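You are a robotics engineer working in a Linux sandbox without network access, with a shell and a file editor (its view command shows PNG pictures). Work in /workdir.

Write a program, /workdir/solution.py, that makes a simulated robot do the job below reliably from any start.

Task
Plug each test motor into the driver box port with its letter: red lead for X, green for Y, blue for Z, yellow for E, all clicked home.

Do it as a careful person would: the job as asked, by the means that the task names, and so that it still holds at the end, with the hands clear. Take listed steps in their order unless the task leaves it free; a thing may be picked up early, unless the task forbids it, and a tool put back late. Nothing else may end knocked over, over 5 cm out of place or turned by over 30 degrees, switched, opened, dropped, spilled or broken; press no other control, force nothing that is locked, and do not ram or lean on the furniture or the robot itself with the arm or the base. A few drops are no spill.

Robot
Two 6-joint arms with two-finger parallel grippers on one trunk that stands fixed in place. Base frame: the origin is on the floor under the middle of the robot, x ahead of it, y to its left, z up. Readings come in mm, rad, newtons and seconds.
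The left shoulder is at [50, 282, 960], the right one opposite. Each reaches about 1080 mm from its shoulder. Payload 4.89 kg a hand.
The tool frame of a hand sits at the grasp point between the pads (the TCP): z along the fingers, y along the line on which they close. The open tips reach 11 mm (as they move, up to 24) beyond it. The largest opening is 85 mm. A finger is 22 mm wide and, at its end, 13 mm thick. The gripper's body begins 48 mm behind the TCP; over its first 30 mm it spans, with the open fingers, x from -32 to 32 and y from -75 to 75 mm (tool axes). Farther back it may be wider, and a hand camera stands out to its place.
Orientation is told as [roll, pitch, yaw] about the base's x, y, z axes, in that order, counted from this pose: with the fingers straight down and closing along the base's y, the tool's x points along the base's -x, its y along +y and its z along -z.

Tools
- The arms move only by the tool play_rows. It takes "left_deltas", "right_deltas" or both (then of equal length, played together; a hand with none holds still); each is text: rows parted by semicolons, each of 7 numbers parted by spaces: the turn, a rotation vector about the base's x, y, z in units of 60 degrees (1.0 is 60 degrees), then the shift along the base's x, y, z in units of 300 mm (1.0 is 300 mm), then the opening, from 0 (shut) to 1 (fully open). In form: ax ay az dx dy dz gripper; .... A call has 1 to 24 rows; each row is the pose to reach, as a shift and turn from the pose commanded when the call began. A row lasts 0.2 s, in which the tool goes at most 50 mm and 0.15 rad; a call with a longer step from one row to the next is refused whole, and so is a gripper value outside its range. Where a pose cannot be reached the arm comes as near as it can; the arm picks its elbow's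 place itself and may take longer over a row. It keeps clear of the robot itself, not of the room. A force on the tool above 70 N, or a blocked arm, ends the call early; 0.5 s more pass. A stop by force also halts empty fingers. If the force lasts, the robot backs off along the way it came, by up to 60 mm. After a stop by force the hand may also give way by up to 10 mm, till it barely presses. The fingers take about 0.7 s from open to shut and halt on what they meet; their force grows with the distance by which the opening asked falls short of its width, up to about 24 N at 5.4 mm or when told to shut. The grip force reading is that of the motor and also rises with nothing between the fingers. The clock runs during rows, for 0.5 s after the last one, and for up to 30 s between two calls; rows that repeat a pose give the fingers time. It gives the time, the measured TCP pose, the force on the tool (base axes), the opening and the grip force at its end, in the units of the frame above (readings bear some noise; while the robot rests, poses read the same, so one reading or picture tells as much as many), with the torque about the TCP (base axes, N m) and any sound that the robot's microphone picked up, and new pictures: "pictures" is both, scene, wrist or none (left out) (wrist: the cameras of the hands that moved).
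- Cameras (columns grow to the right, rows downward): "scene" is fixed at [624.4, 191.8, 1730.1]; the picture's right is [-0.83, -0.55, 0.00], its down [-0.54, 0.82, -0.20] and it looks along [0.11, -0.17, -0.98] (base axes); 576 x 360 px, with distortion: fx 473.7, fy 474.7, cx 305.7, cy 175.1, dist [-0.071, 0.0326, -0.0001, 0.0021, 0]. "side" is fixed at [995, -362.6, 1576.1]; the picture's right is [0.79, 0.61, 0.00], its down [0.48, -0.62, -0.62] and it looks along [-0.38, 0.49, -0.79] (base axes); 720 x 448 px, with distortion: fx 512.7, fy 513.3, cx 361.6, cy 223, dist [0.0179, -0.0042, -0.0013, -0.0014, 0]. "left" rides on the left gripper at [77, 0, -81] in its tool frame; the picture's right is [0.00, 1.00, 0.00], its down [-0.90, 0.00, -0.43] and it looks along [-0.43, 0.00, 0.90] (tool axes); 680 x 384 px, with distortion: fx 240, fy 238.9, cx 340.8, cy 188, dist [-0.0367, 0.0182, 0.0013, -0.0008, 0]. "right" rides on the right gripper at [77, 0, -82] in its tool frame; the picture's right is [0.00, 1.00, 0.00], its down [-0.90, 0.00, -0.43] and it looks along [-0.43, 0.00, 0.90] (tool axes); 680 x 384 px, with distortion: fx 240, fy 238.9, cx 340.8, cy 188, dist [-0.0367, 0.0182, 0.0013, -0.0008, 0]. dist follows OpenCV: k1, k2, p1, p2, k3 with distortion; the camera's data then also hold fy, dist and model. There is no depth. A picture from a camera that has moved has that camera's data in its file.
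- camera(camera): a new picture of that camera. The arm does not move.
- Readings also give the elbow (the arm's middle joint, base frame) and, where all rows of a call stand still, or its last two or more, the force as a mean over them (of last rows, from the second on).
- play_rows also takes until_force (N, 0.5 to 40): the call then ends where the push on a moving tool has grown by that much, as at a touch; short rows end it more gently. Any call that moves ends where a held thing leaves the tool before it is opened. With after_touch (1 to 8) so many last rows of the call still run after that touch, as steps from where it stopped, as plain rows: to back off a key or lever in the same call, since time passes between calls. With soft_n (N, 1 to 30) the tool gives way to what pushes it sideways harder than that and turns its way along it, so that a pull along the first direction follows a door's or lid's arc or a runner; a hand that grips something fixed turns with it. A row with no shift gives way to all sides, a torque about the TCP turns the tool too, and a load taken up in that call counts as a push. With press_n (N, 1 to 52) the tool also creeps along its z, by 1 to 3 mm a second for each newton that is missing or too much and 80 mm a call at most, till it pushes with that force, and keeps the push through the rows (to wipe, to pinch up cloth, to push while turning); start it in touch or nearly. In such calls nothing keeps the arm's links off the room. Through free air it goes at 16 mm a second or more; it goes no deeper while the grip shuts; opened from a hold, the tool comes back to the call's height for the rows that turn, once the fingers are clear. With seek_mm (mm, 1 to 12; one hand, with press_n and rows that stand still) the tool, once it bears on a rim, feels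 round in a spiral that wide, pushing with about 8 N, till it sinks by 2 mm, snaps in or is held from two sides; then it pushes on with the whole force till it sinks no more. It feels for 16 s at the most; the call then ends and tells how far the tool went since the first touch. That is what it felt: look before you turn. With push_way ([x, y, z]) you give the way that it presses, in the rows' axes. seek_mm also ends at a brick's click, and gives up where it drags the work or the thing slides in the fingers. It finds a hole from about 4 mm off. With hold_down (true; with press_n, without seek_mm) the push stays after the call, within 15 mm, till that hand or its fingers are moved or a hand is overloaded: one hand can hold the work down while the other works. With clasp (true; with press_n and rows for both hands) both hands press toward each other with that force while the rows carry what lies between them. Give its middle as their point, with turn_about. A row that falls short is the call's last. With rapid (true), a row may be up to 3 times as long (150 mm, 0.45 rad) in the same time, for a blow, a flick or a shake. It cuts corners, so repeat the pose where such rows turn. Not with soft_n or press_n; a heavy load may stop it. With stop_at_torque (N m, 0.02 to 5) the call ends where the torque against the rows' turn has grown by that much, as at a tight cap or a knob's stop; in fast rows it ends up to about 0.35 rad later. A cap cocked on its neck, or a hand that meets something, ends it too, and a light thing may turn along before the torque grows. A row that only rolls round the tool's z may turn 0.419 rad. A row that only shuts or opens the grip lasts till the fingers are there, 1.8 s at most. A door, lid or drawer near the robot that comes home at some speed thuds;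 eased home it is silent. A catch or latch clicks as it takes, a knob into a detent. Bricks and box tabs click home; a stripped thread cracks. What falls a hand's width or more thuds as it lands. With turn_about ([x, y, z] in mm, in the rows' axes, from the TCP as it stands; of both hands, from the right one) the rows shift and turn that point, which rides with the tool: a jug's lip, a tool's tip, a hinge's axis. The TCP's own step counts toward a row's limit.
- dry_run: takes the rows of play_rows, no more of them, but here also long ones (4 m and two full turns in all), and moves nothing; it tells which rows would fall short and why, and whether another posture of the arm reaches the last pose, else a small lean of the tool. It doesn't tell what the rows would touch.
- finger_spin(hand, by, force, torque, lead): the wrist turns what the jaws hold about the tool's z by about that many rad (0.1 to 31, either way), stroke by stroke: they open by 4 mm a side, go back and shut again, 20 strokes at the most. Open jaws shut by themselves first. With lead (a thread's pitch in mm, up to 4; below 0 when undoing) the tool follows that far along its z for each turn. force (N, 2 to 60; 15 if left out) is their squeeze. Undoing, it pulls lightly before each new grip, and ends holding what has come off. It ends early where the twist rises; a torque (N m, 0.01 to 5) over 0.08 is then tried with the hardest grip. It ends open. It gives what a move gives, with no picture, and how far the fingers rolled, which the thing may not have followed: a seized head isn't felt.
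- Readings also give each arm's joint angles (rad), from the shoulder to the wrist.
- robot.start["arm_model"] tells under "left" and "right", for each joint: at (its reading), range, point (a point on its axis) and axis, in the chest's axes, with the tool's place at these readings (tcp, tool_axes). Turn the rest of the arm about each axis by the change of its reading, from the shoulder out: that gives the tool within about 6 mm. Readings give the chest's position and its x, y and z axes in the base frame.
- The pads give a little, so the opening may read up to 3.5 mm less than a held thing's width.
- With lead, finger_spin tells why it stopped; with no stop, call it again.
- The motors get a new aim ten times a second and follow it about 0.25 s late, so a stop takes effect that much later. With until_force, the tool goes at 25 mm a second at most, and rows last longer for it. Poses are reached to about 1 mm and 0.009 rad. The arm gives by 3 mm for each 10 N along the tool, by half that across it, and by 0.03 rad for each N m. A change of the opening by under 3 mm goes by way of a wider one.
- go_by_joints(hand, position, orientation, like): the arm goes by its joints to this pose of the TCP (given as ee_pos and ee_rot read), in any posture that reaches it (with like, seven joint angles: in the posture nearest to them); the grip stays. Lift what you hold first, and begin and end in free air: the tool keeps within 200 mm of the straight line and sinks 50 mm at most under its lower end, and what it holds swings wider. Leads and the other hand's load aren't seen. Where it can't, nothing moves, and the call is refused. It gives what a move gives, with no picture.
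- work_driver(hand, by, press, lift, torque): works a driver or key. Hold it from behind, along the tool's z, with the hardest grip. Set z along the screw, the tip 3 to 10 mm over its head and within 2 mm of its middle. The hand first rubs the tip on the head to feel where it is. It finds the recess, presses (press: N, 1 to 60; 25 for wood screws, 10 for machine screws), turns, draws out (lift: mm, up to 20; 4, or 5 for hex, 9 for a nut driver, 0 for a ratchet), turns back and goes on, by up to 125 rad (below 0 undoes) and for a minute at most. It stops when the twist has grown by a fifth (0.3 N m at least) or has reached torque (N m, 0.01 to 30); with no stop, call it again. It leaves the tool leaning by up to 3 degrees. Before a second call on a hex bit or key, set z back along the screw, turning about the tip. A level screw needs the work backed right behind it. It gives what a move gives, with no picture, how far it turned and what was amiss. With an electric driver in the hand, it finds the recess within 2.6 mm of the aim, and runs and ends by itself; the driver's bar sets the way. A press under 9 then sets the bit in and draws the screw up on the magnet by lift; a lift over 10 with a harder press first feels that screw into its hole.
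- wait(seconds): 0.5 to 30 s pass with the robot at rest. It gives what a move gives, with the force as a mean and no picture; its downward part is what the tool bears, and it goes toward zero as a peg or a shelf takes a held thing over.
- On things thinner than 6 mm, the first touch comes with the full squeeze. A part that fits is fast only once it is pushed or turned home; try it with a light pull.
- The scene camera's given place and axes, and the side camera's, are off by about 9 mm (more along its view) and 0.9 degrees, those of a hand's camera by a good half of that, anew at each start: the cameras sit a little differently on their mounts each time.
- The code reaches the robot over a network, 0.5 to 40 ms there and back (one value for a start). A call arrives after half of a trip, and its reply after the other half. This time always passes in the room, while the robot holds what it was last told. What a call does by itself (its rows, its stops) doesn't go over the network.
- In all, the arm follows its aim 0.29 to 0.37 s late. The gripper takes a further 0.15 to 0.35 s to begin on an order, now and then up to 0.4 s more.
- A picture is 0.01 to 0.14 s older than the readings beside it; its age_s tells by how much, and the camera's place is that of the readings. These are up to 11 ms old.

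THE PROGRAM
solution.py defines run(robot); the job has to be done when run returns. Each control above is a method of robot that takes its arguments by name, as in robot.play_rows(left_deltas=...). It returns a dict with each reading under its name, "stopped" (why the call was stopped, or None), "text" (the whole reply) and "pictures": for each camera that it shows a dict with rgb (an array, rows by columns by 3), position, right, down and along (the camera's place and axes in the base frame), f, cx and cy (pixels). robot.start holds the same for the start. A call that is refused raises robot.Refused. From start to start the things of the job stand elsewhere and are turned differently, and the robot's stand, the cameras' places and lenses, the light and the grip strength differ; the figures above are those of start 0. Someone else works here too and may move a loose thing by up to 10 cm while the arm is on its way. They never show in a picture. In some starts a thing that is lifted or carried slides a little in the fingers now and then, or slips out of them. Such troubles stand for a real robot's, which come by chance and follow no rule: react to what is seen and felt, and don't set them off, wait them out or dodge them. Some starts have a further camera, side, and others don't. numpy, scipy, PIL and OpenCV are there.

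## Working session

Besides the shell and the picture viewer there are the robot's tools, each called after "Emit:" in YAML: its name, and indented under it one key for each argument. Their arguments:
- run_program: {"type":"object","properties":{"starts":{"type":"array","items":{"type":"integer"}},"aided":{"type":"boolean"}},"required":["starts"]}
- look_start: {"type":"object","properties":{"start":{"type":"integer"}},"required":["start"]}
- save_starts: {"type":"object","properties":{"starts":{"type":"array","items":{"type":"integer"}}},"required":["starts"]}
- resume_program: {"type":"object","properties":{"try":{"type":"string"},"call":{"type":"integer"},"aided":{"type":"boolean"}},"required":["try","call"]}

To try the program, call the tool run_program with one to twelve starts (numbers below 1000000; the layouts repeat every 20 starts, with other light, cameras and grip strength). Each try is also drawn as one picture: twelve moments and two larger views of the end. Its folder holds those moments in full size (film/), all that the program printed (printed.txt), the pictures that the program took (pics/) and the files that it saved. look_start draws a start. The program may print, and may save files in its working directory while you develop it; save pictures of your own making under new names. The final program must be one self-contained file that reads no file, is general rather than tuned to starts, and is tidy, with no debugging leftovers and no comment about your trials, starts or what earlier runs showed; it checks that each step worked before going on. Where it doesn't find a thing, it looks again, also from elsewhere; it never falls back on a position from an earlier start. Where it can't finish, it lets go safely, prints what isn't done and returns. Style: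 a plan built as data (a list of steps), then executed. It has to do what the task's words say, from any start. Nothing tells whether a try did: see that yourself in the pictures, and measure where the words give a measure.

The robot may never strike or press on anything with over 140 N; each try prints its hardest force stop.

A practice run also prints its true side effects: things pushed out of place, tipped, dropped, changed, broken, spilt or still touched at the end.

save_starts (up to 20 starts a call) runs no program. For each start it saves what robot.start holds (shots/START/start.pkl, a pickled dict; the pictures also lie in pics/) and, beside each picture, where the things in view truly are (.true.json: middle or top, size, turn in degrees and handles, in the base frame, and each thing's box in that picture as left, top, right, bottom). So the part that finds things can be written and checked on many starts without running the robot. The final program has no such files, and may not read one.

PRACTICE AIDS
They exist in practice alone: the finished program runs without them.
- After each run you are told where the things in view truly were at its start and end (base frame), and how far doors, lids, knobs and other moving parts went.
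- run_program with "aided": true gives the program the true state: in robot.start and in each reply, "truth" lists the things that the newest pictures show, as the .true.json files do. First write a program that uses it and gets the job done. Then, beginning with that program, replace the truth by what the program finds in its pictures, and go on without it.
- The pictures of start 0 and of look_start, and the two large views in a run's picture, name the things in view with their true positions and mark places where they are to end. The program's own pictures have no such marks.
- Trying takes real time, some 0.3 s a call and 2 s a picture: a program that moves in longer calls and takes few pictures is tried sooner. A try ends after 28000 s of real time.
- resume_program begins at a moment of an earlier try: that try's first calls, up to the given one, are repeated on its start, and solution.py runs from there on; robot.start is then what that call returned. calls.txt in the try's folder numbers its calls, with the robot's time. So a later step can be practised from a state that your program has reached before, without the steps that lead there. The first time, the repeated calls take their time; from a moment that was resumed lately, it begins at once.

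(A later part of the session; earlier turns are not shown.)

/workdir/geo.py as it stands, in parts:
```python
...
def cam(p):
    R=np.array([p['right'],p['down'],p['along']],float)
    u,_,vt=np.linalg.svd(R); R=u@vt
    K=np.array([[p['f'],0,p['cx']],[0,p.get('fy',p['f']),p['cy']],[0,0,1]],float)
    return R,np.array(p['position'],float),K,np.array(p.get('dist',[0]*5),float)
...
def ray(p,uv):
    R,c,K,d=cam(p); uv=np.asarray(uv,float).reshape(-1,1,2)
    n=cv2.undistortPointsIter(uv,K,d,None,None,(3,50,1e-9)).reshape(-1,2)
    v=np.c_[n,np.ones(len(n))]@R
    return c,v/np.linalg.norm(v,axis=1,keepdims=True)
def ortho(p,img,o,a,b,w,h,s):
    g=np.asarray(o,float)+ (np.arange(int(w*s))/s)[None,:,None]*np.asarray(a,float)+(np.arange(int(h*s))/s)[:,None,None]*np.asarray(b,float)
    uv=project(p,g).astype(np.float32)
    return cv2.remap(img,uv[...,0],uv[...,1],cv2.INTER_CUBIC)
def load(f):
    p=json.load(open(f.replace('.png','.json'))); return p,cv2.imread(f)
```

View /workdir/v/a.png

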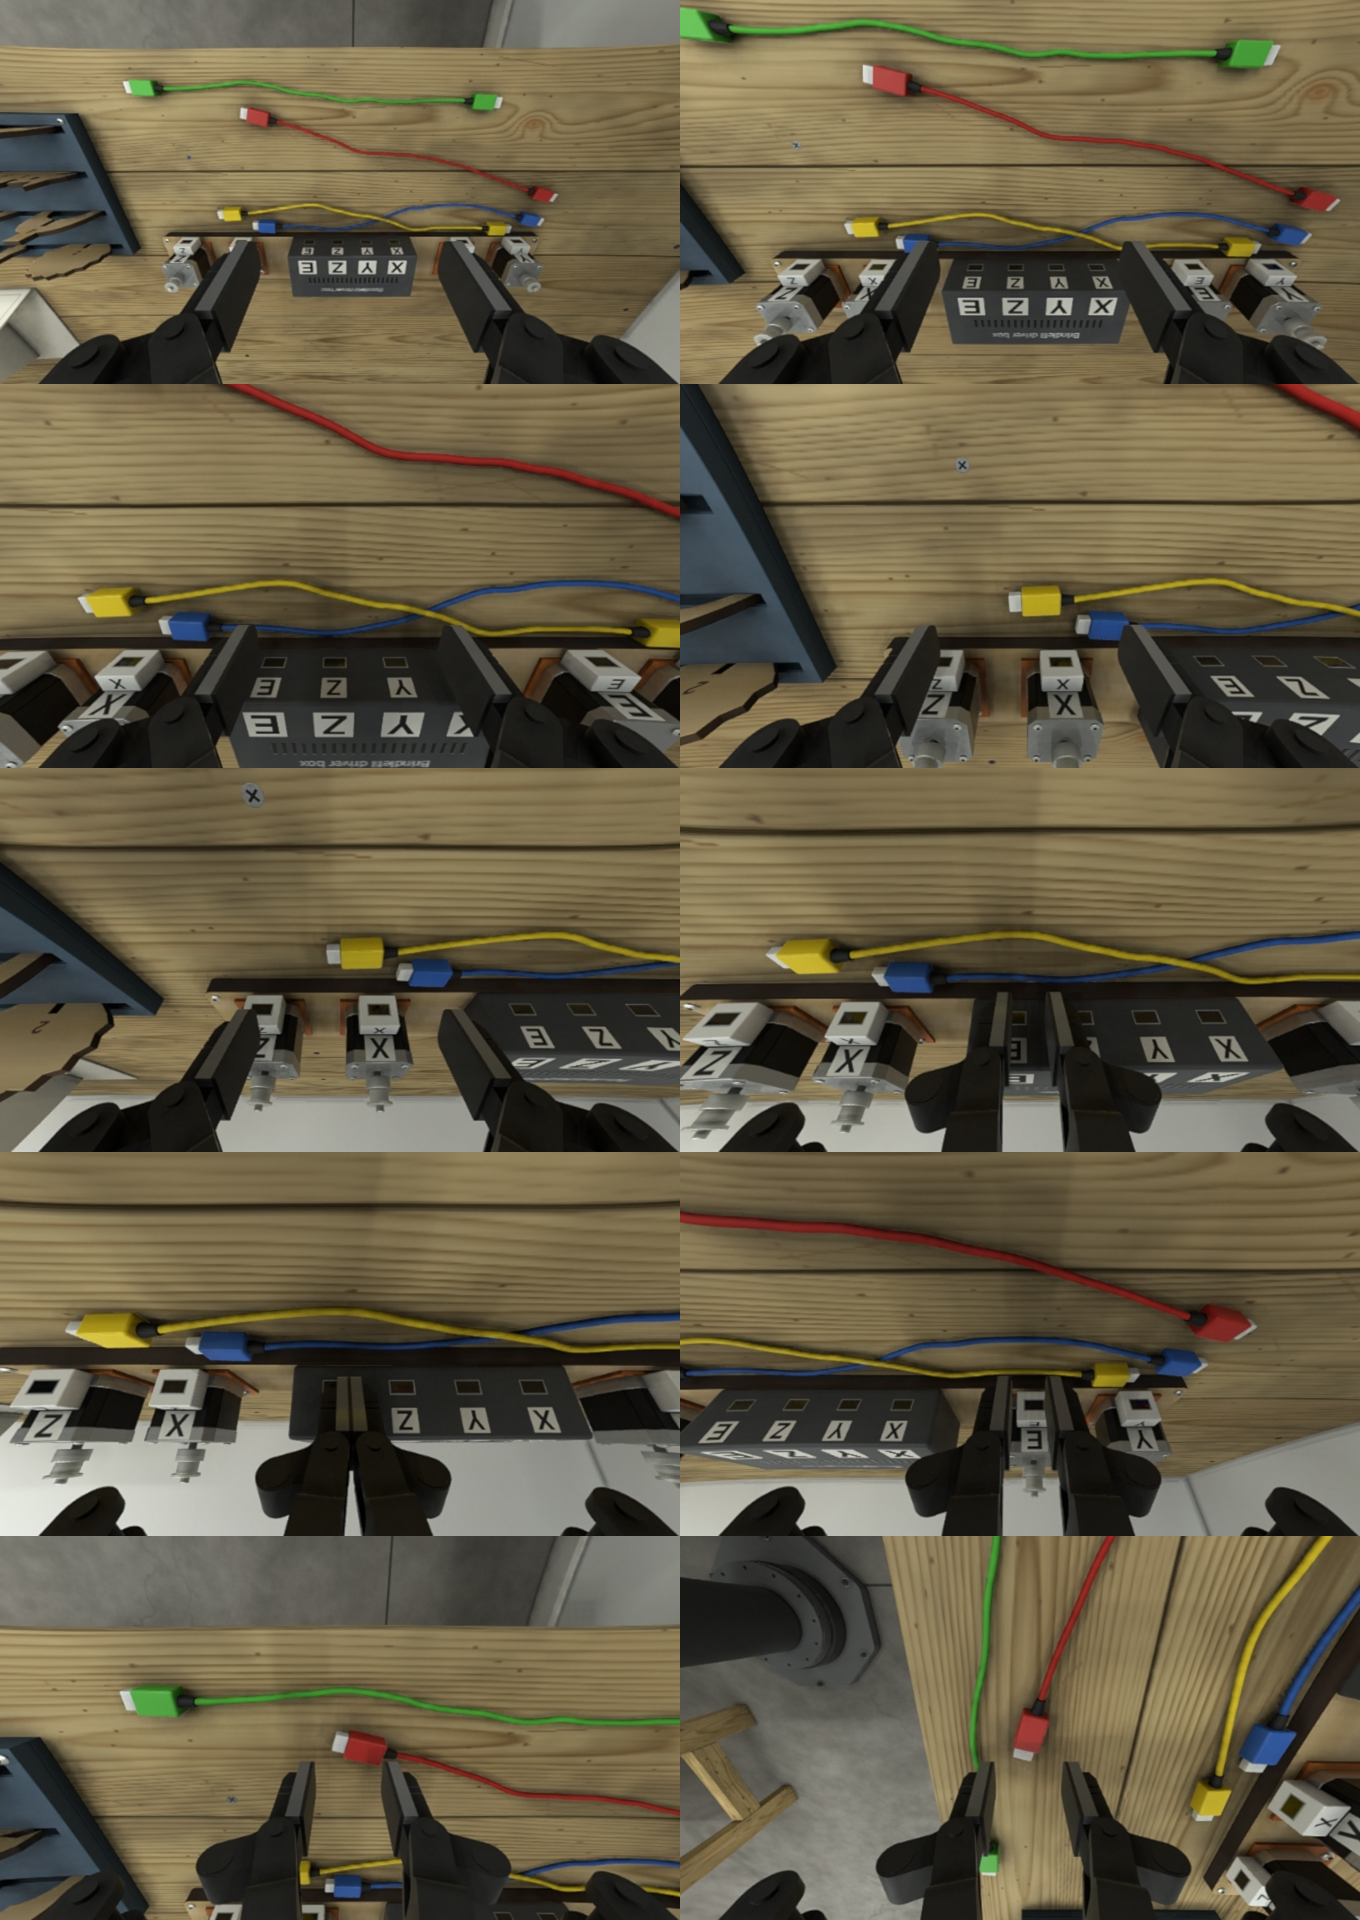

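View /workdir/runs/002_start0/film.png

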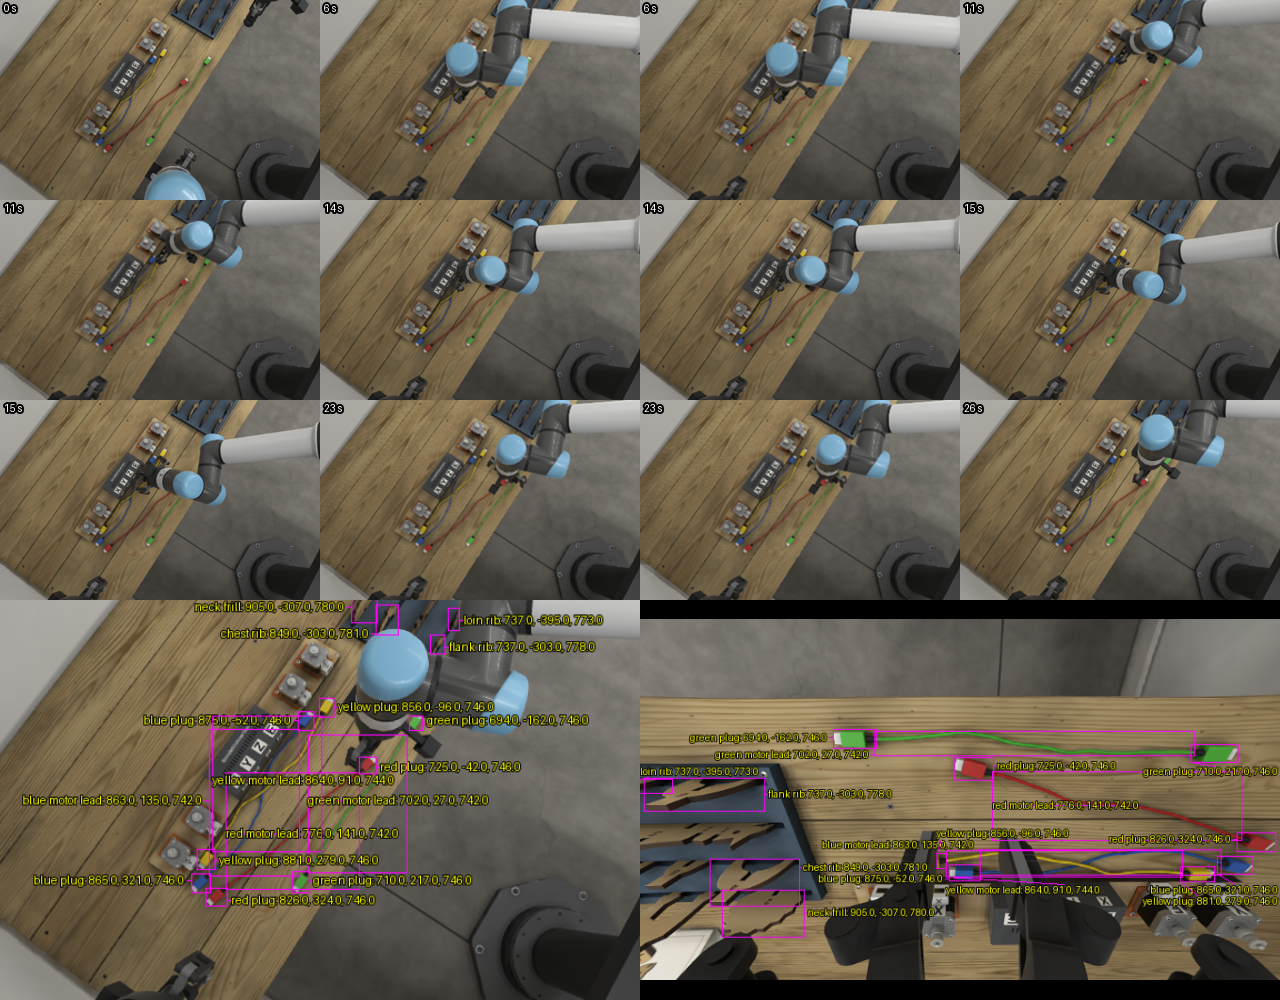

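```bash
cd /workdir; python3 -c "
import cv2, numpy as np
P='runs/002_start0/pics/'
def z(n,x,y,w,h,s):
    a=cv2.imread(P+f'{n:03d}_right.png')[y:y+h,x:x+w]
    a=(255*(a/255.)**0.7).astype(np.uint8)
    return cv2.resize(a,None,fx=s,fy=s,interpolation=cv2.INTER_CUBIC)
cv2.imwrite('v/a.png',np.vstack([z(10,0,140,320,190,5),z(10,280,190,320,110,5),z(6,300,180,320,190,5)]))
cv2.imwrite('v/b.png',np.vstack([z(13,280,150,400,230,4),z(7,180,150,400,200,4)]))
"
```

```text
(no output)
```

View /workdir/v/a.png

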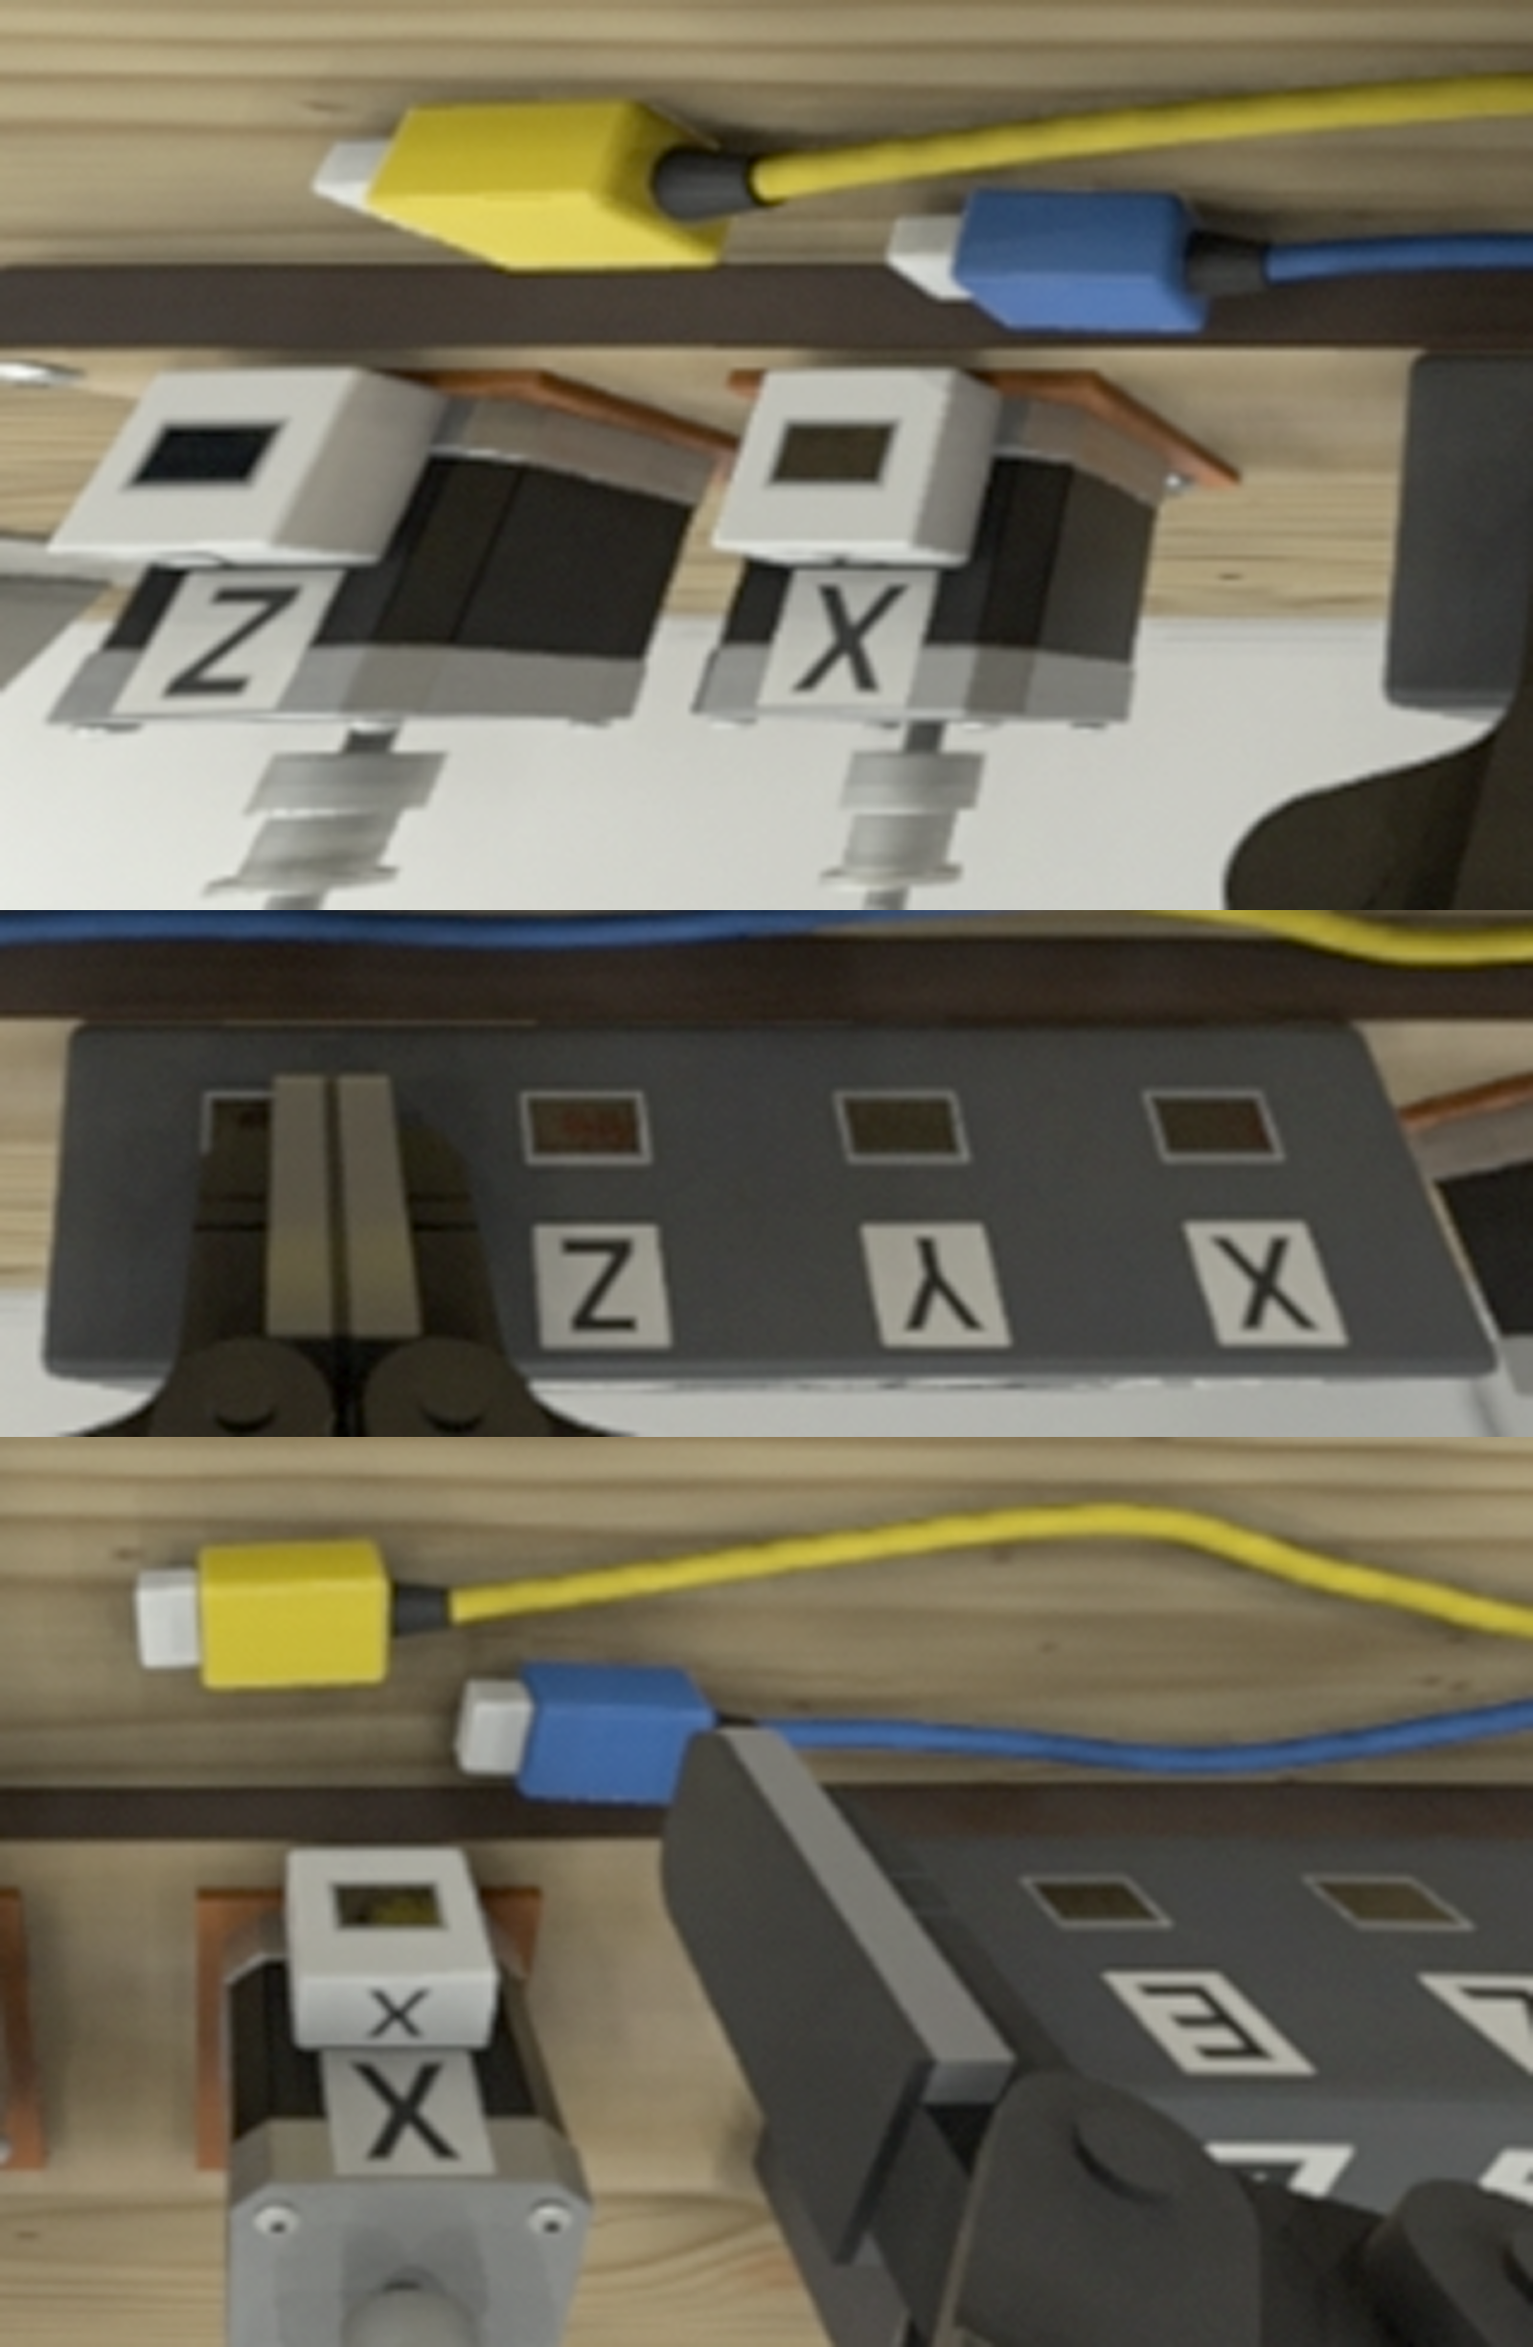

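View /workdir/v/b.png

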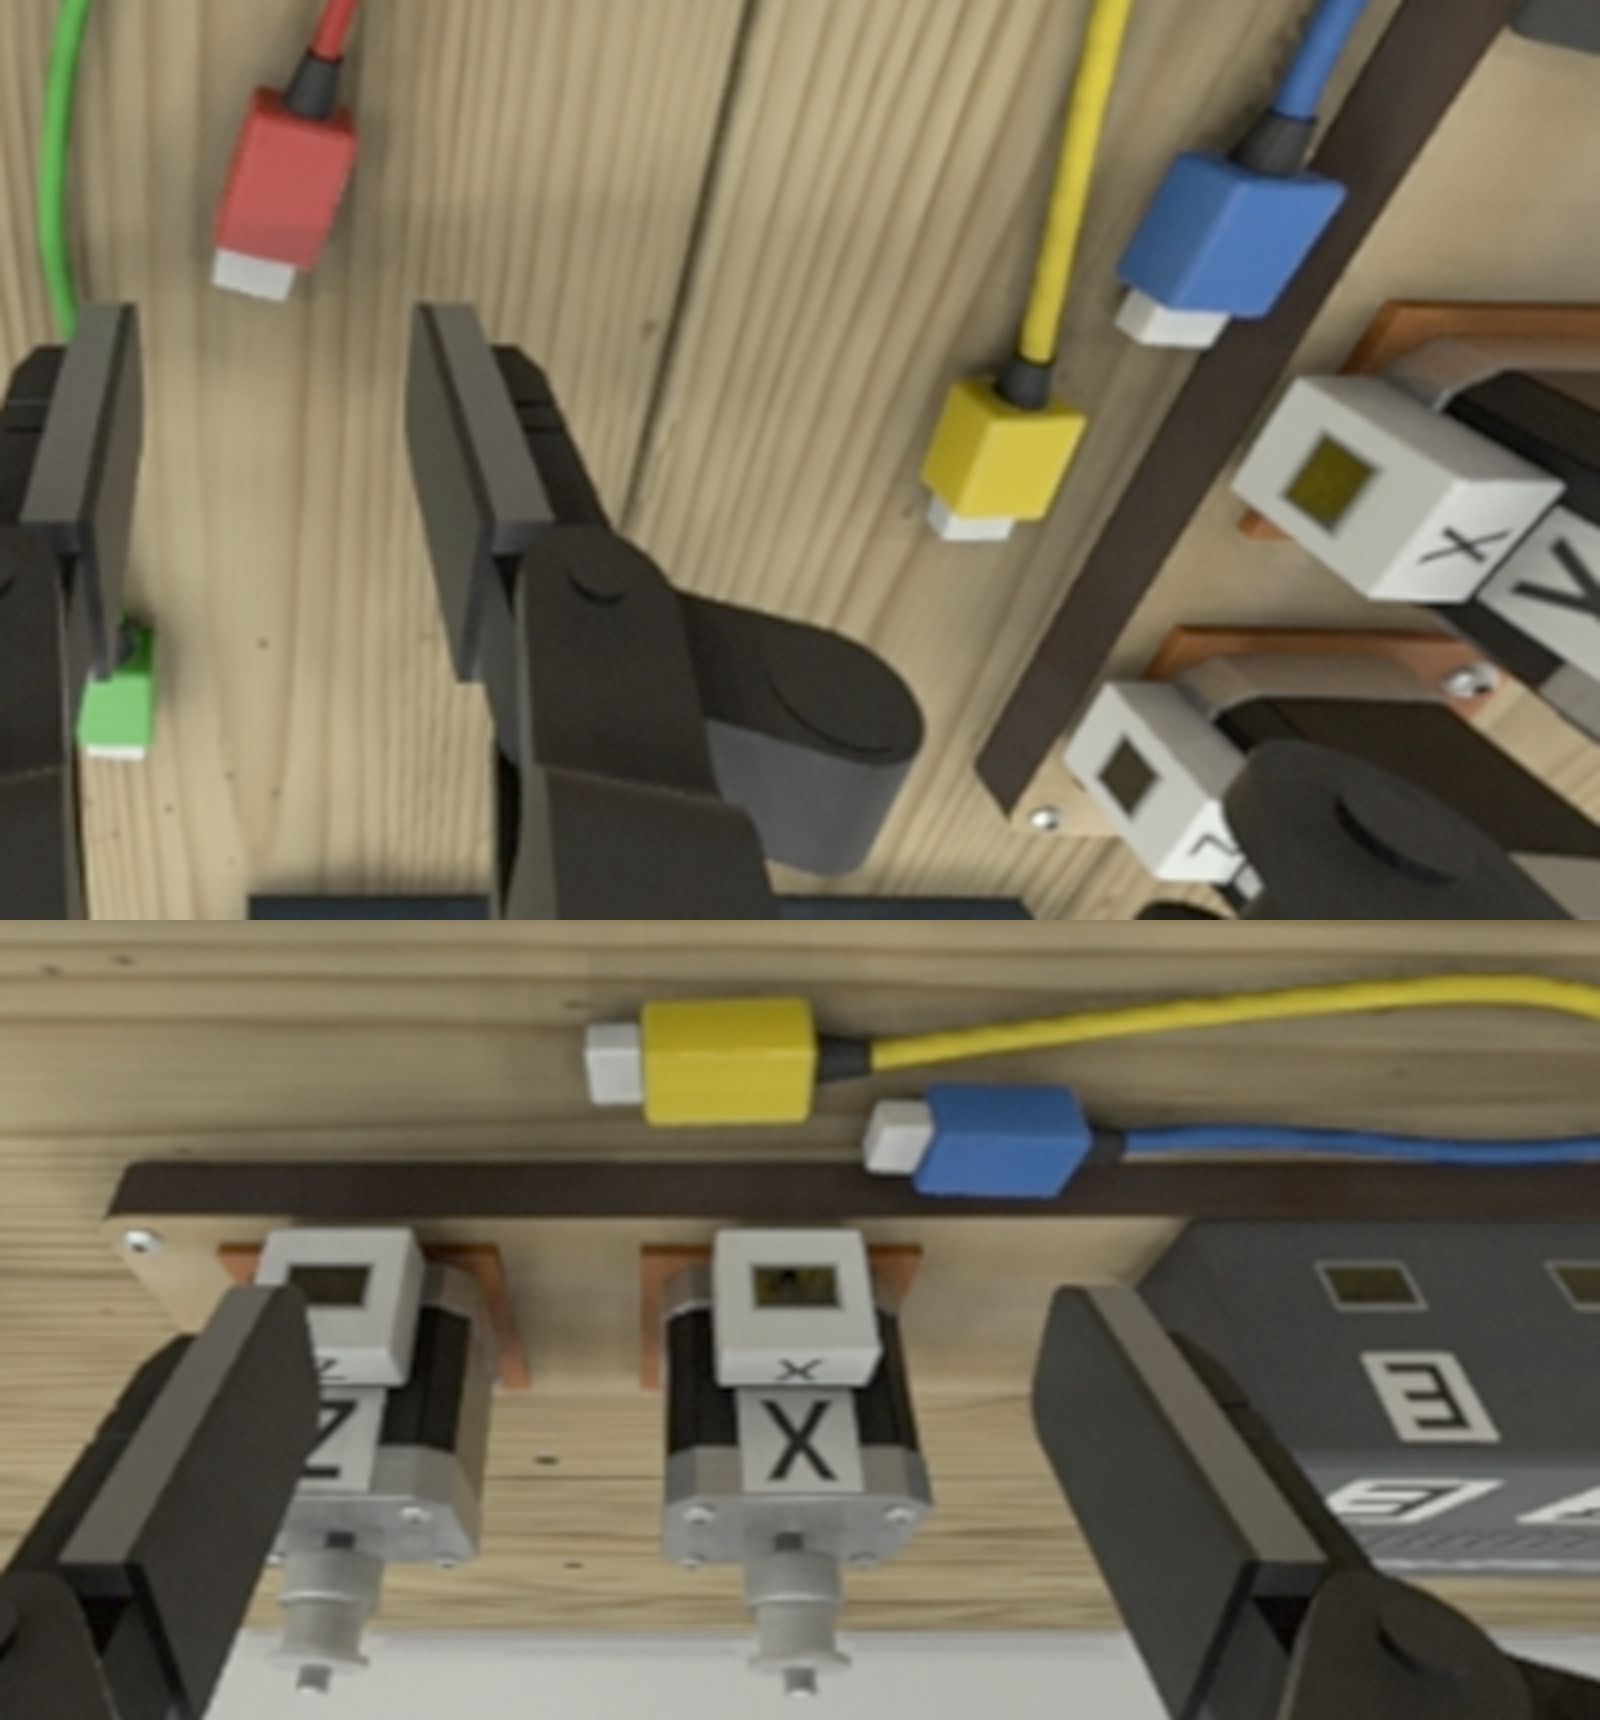

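```bash
cd /workdir; cat > ba0.py <<'EOF'
from geo import *
from scipy.optimize import least_squares
P='runs/002_start0/pics/'
N=[2,3,5,6,7,9,10,11,12,13,15]
D=[load(P+f'{n:03d}_right.png') for n in N]
sift=cv2.SIFT_create(contrastThreshold=0.01)
F=[]
for p,im in D:
    g=cv2.resize(cv2.cvtColor(im,cv2.COLOR_BGR2GRAY),None,fx=2,fy=2,interpolation=cv2.INTER_CUBIC)
    k,d=sift.detectAndCompute(g,None); F.append(((np.array([q.pt for q in k])-0.25+0.5)/2-0.5,d))
def corr(p,e):
    R,c,K,d=cam(p); q=dict(p); R2=Rot.from_rotvec(e[:3]).as_matrix()@R
    q['position']=c+e[3:6]@R; q['right'],q['down'],q['along']=R2; return q
M=[]
for i in range(len(D)):
    for j in range(i):
        m=cv2.BFMatcher().knnMatch(F[i][1],F[j][1],k=2)
        m=[a for a,b in m if a.distance<0.7*b.distance]
        if len(m)<3: continue
        M.append((i,j,F[i][0][[a.queryIdx for a in m]],F[j][0][[a.trainIdx for a in m]]))
def tri(e,i,j,a,b):
    pi,pj=corr(D[i][0],e),corr(D[j][0],e)
    c1,v1=ray(pi,a); c2,v2=ray(pj,b)
    n=np.cross(v1,v2); nn=(n*n).sum(1)+1e-12
    t1=(np.cross(c2-c1,v2)*n).sum(1)/nn; t2=(np.cross(c2-c1,v1)*n).sum(1)/nn
    X=(c1+t1[:,None]*v1+c2+t2[:,None]*v2)/2
    return X,((c2-c1)@n.T)/np.sqrt(nn)/(abs(t1)+abs(t2))*480,np.sqrt(nn)
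e=np.zeros(6)
for th in (8,3,1.2,0.8):
    K=[]
    for i,j,a,b in M:
        X,r,s=tri(e,i,j,a,b); ok=(abs(r)<th)&(X[:,2]>720)&(X[:,2]<830)&(s>0.1)&(np.linalg.norm(a-b,axis=1)>3)
        if ok.sum()>2: K.append((i,j,a[ok],b[ok]))
    def f(e):
        out=[]
        for k in K:
            X,r,s=tri(e,*k); out.append(r)
            m=(X[:,0]<860)
            out.append(((X[:,2]-740)*s*0.7)[m0[id(k)]])
        return np.concatenate(out)
    m0={}
    for k in K:
        X,r,s=tri(e,*k); m0[id(k)]=(X[:,0]<860)&(abs(X[:,2]-740)<th*1.5)
    s=least_squares(f,e,loss='cauchy',f_scale=0.4,x_scale=[.01]*3+[1]*3); e=s.x
    print(len(s.fun),np.median(abs(s.fun)),np.degrees(e[:3]),e[3:])
np.save('e0.npy',e)
EOF
python3 ba0.py
python3 -c "
from geo import *
for i in range(20):
    s=pickle.load(open(f'shots/{i}/start.pkl','rb'))
    o=[]
    for h in ('left','right'):
        p=s['pictures'][h]; R=Rot.from_euler('xyz',s[h+'_ee_rot']).as_matrix()@np.diag([-1,1,-1.])
        o.append((np.round((p['position']-s[h+'_ee_pos'])@R,1),np.round(p['along']@R,2),p['f'],p['cx'],p['cy'],p['rgb'].shape))
    print(i,*o[0],'|',*o[1][:3])
"
```

```text
2168 0.2640332801183878 [ 0.07229352  0.16956605 -0.03520799] [-3.60171623 -1.69137491  4.24815903]
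1981 0.2329731090273287 [ 0.068214    0.17092388 -0.03403717] [-3.60541117 -1.66465958  4.23726726]
1745 0.2047554835817556 [ 0.06674681  0.16875471 -0.03460631] [-3.62770414 -1.65414361  4.21941626]
1553 0.17724546845266304 [ 0.07144729  0.16348758 -0.03278274] [-3.6486521  -1.66335736  4.208325  ]
0 [ 76.4   0.3 -80.9] [-0.43 -0.    0.9 ] 240.0 340.8 188.0 (384, 680, 3) | [ 77.1   1.1 -80.5] [-0.43 -0.    0.9 ] 240.0
1 [ 76.7   0.1 -81.2] [-0.43 -0.    0.9 ] 240.0 340.8 188.0 (384, 680, 3) | [ 77.4   0.4 -81.1] [-0.43  0.    0.9 ] 240.0
2 [ 76.9   0.1 -81.2] [-0.43 -0.    0.9 ] 240.0 340.8 188.0 (384, 680, 3) | [ 76.9   0.6 -80.8] [-0.43 -0.    0.9 ] 240.0
3 [ 76.8   0.2 -81.2] [-0.43  0.    0.9 ] 240.0 340.8 188.0 (384, 680, 3) | [ 76.9   0.7 -80.9] [-0.43  0.    0.9 ] 240.0
4 [ 76.6  -0.1 -81.3] [-0.43  0.    0.9 ] 240.0 340.8 188.0 (384, 680, 3) | [ 76.    0.6 -80.9] [-0.43  0.    0.9 ] 240.0
5 [ 77.2   0.  -81.2] [-0.43  0.    0.9 ] 240.0 340.8 188.0 (384, 680, 3) | [ 76.5  -0.8 -80.7] [-0.43  0.    0.9 ] 240.0
6 [ 76.7  -0.4 -81.2] [-0.43 -0.    0.9 ] 240.0 340.8 188.0 (384, 680, 3) | [ 75.6   0.4 -80.5] [-0.43 -0.    0.9 ] 240.0
7 [ 76.7  -0.2 -81.1] [-0.43 -0.    0.9 ] 240.0 340.8 188.0 (384, 680, 3) | [ 76.    0.  -80.8] [-0.43 -0.    0.9 ] 240.0
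8 [ 77.1  -0.3 -81.2] [-0.43  0.    0.9 ] 240.0 340.8 188.0 (384, 680, 3) | [ 76.1  -0.4 -81. ] [-0.43  0.    0.9 ] 240.0
9 [ 76.6   0.1 -81.2] [-0.43 -0.    0.9 ] 240.0 340.8 188.0 (384, 680, 3) | [ 77.4   0.2 -80.8] [-0.43 -0.    0.9 ] 240.0
10 [ 76.7  -0.3 -81.3] [-0.43 -0.    0.9 ] 240.0 340.8 188.0 (384, 680, 3) | [ 76.9   0.1 -80.5] [-0.43 -0.    0.9 ] 240.0
11 [ 76.6  -0.2 -81.1] [-0.43 -0.    0.9 ] 240.0 340.8 188.0 (384, 680, 3) | [ 75.9   0.4 -80.7] [-0.43 -0.    0.9 ] 240.0
12 [ 76.7   0.3 -81.4] [-0.43 -0.    0.9 ] 240.0 340.8 188.0 (384, 680, 3) | [ 77.1   0.8 -80.6] [-0.43 -0.    0.9 ] 240.0
13 [ 76.9   0.  -81.4] [-0.43 -0.    0.9 ] 240.0 340.8 188.0 (384, 680, 3) | [ 77.5   0.1 -80.9] [-0.43 -0.    0.9 ] 240.0
14 [ 76.6  -0.1 -81.3] [-0.43 -0.    0.9 ] 240.0 340.8 188.0 (384, 680, 3) | [ 76.6   0.6 -80.8] [-0.43 -0.    0.9 ] 240.0
15 [ 76.4   0.4 -81. ] [-0.43 -0.    0.9 ] 240.0 340.8 188.0 (384, 680, 3) | [ 77.2   1.1 -80.7] [-0.43 -0.    0.9 ] 240.0
16 [ 77.1   0.4 -81.4] [-0.43 -0.    0.9 ] 240.0 340.8 188.0 (384, 680, 3) | [ 77.8  -0.1 -80.7] [-0.43  0.    0.9 ] 240.0
17 [ 77.4  -0.1 -81.2] [-0.43  0.    0.9 ] 240.0 340.8 188.0 (384, 680, 3) | [ 77.3  -1.2 -80.7] [-0.43  0.    0.9 ] 240.0
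18 [ 76.9   0.6 -81.3] [-0.43 -0.    0.9 ] 240.0 340.8 188.0 (384, 680, 3) | [ 78.   -0.3 -80.8] [-0.43 -0.    0.9 ] 240.0
19 [ 77.1   0.4 -81.1] [-0.43  0.    0.9 ] 240.0 340.8 188.0 (384, 680, 3) | [ 78.1   0.  -80.5] [-0.43  0.    0.9 ] 240.0
```

```bash
cd /workdir; python3 -c "
from geo import *
import re
t=open('runs/002_start0/printed.txt').read()
pos=[eval(x) for x in re.findall(r'right_ee_pos: (.*)',t)]; rot=[eval(x) for x in re.findall(r'right_ee_rot: (.*)',t)]; J=[eval(x) for x in re.findall(r'right_joint angles: (.*)',t)]
s=pickle.load(open('shots/0/start.pkl','rb')); m=s['arm_model']['right']
def fk(q):
    R=np.eye(3); tt=np.zeros(3)
    for a,p,d in zip(m['axis'],m['point'],np.array(q)-m['at']):
        Q=Rot.from_rotvec(np.array(a)*d).as_matrix(); tt=tt+R@(p-Q@p); R=R@Q
    return R@m['tcp']+tt+[0,0,960],R@np.array(m['tool_axes']).T
for k,n in enumerate([2,3,5,6,7,9,10,11,12,13,15]):
    p,im=load(f'runs/002_start0/pics/{n:03d}_right.png')
    R=Rot.from_euler('xyz',rot[k+1]).as_matrix()@np.diag([-1,1,-1.])
    print(n,pos[k+1],np.round((np.array(p['position'])-pos[k+1])@R,1),np.round(np.array(p['along'])@R,4),np.round(np.array(p['right'])@R,4),np.round(fk(J[k+1])[0]-pos[k+1],1),p['age_s'])
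"
```

```text
2 [760.0, 59.8, 949.3] [ 77.2   1.  -80.7] [-4.298e-01  1.000e-04  9.030e-01] [1.e-03 1.e+00 5.e-04] [-0.1 -0.5  0.6] 0.029
3 [799.9, 59.8, 860.5] [ 77.1   1.  -80.4] [-4.299e-01  3.000e-04  9.029e-01] [1.4e-03 1.0e+00 4.0e-04] [ 0.3 -0.7  0.3] 0.022
5 [848.6, 58.6, 800.7] [ 77.4   0.9 -80.4] [-4.303e-01  4.000e-04  9.027e-01] [7.e-04 1.e+00 0.e+00] [-0.5 -0.  -0.5] 0.051
6 [850.1, -101.0, 799.6] [ 77.3   0.8 -80.5] [-4.299e-01  2.000e-04  9.029e-01] [1.1e-03 1.0e+00 3.0e-04] [ 0.7 -0.6  0.7] 0.027
7 [849.9, -100.4, 800.2] [ 77.5   0.8 -80.9] [-4.296e-01  4.000e-04  9.030e-01] [ 5.e-04  1.e+00 -1.e-04] [-0.2  0.3  0.4] 0.03
9 [861.4, 20.8, 789.3] [ 78.    1.3 -80.7] [-0.4303 -0.0019  0.9027] [-5.0e-04  1.0e+00  1.9e-03] [-0.5  0.3 -0.4] 0.046
10 [860.2, 19.8, 789.1] [ 77.8   1.1 -80.9] [-4.294e-01 -4.000e-04  9.031e-01] [6.e-04 1.e+00 6.e-04] [ 0.3 -0.4 -0.1] 0.025
11 [830.4, 214.3, 800.4] [ 77.7   0.9 -80.6] [-4.303e-01  3.000e-04  9.028e-01] [7.e-04 1.e+00 1.e-04] [ 0.1 -0.1 -0.6] 0.045
12 [723.3, -48.9, 800.6] [ 77.1   0.6 -80.7] [-4.299e-01  1.000e-04  9.028e-01] [-2.e-04  1.e+00 -3.e-04] [ 0.4 -0.4  0. ] 0.042
13 [724.5, -48.2, 799.9] [ 77.7  -0.4 -80.3] [-4.311e-01  3.000e-04  9.024e-01] [ 4.e-04  1.e+00 -2.e-04] [-0.8  0.3 -0.2] 0.047
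15 [724.5, -48.1, 899.7] [ 77.4   1.1 -80.2] [-4.303e-01  2.000e-04  9.027e-01] [7.e-04 1.e+00 1.e-04] [-0.1 -0.4 -0.8] 0.052
```

```bash
cd /workdir; cat > meas0.py <<'EOF'
from geo import *
P='runs/002_start0/pics/'
e=np.load('e0.npy')
def corr(p,e):
    R,c,K,d=cam(p); q=dict(p); R2=Rot.from_rotvec(e[:3]).as_matrix()@R
    q['position']=c+e[3:6]@R; q['right'],q['down'],q['along']=R2; return q
D={n:load(P+f'{n:03d}_right.png') for n in [2,3,5,6,7,9,10,11,12,13,15]}
D={n:(corr(p,e),im) for n,(p,im) in D.items()}
def sweep(name,ns,o,a,b,w,h,nrm,rng):
    best=[]
    for t in rng:
        V=[ortho(D[n][0],D[n][1].mean(2).astype(np.float32),np.array(o)+t*np.array(nrm),a,b,w,h,3).ravel() for n in ns]
        best.append(np.corrcoef(V).mean())
    print(name,rng[int(np.argmax(best))],max(best))
if __name__=='__main__':
    sweep('box front',[5,10,11],[0,95,792],[0,-1,0],[0,0,-1],55,36,[1,0,0],np.arange(880,905,.1))
    sweep('motor X housing',[6,7,9,10,13],[0,-80,777],[0,-1,0],[0,0,-1],20,22,[1,0,0],np.arange(880,905,.1))
    sweep('motor X label',[6,7],[0,-80,798],[0,-1,0],[0,0,-1],20,14,[1,0,0],np.arange(890,915,.1))
    sweep('motor E housing',[5,11],[0,245,777],[0,-1,0],[0,0,-1],20,22,[1,0,0],np.arange(880,905,.1))
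    sweep('box top',[2,3,5],[925,100,0],[0,-1,0],[-1,0,0],65,28,[0,0,1],np.arange(780,810,.1))
EOF
python3 meas0.py
```

```text
box front 887.3000000000017 0.9710022854253832
motor X housing 887.9000000000018 0.9190351092863979
motor X label 899.3000000000021 0.9730636683683773
motor E housing 887.6000000000017 0.7012496321611252
box top 794.0000000000032 0.9818899400652824
```

```bash
cd /workdir; cat > meas1.py <<'EOF'
from meas0 import *
def grid(im,o0,o1,s,step,sg=(-1,-1)):
    im=(255*(im/255.)**0.7).astype(np.uint8)
    for k in range(0,int(im.shape[1]/s)+1,step):
        cv2.line(im,(k*s,0),(k*s,6),(0,0,255),1); cv2.putText(im,str(o0+sg[0]*k),(k*s+2,16),0,0.38,(0,0,255),1)
    for k in range(0,int(im.shape[0]/s)+1,step):
        cv2.line(im,(0,k*s),(6,k*s),(0,0,255),1); cv2.putText(im,str(o1+sg[1]*k),(8,k*s+4),0,0.38,(0,0,255),1)
    return im
out=[]
for n,y0 in [(11,340),(11,180),(10,150),(9,-20),(7,-30)]:
    out.append(grid(ortho(*D[n],[887.5,y0,810],[0,-1,0],[0,0,-1],180,75,6),y0,810,6,10))
cv2.imwrite('v/a.png',np.vstack(out))
cv2.imwrite('v/b.png',np.vstack([grid(ortho(*D[3],[970,170,794],[0,-1,0],[-1,0,0],180,100,6),170,970,6,10),grid(ortho(*D[6],[915,-20,752],[0,-1,0],[-1,0,0],180,80,6),-20,915,6,10)]))
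EOF
python3 meas1.py
```

```text
(no output)
```

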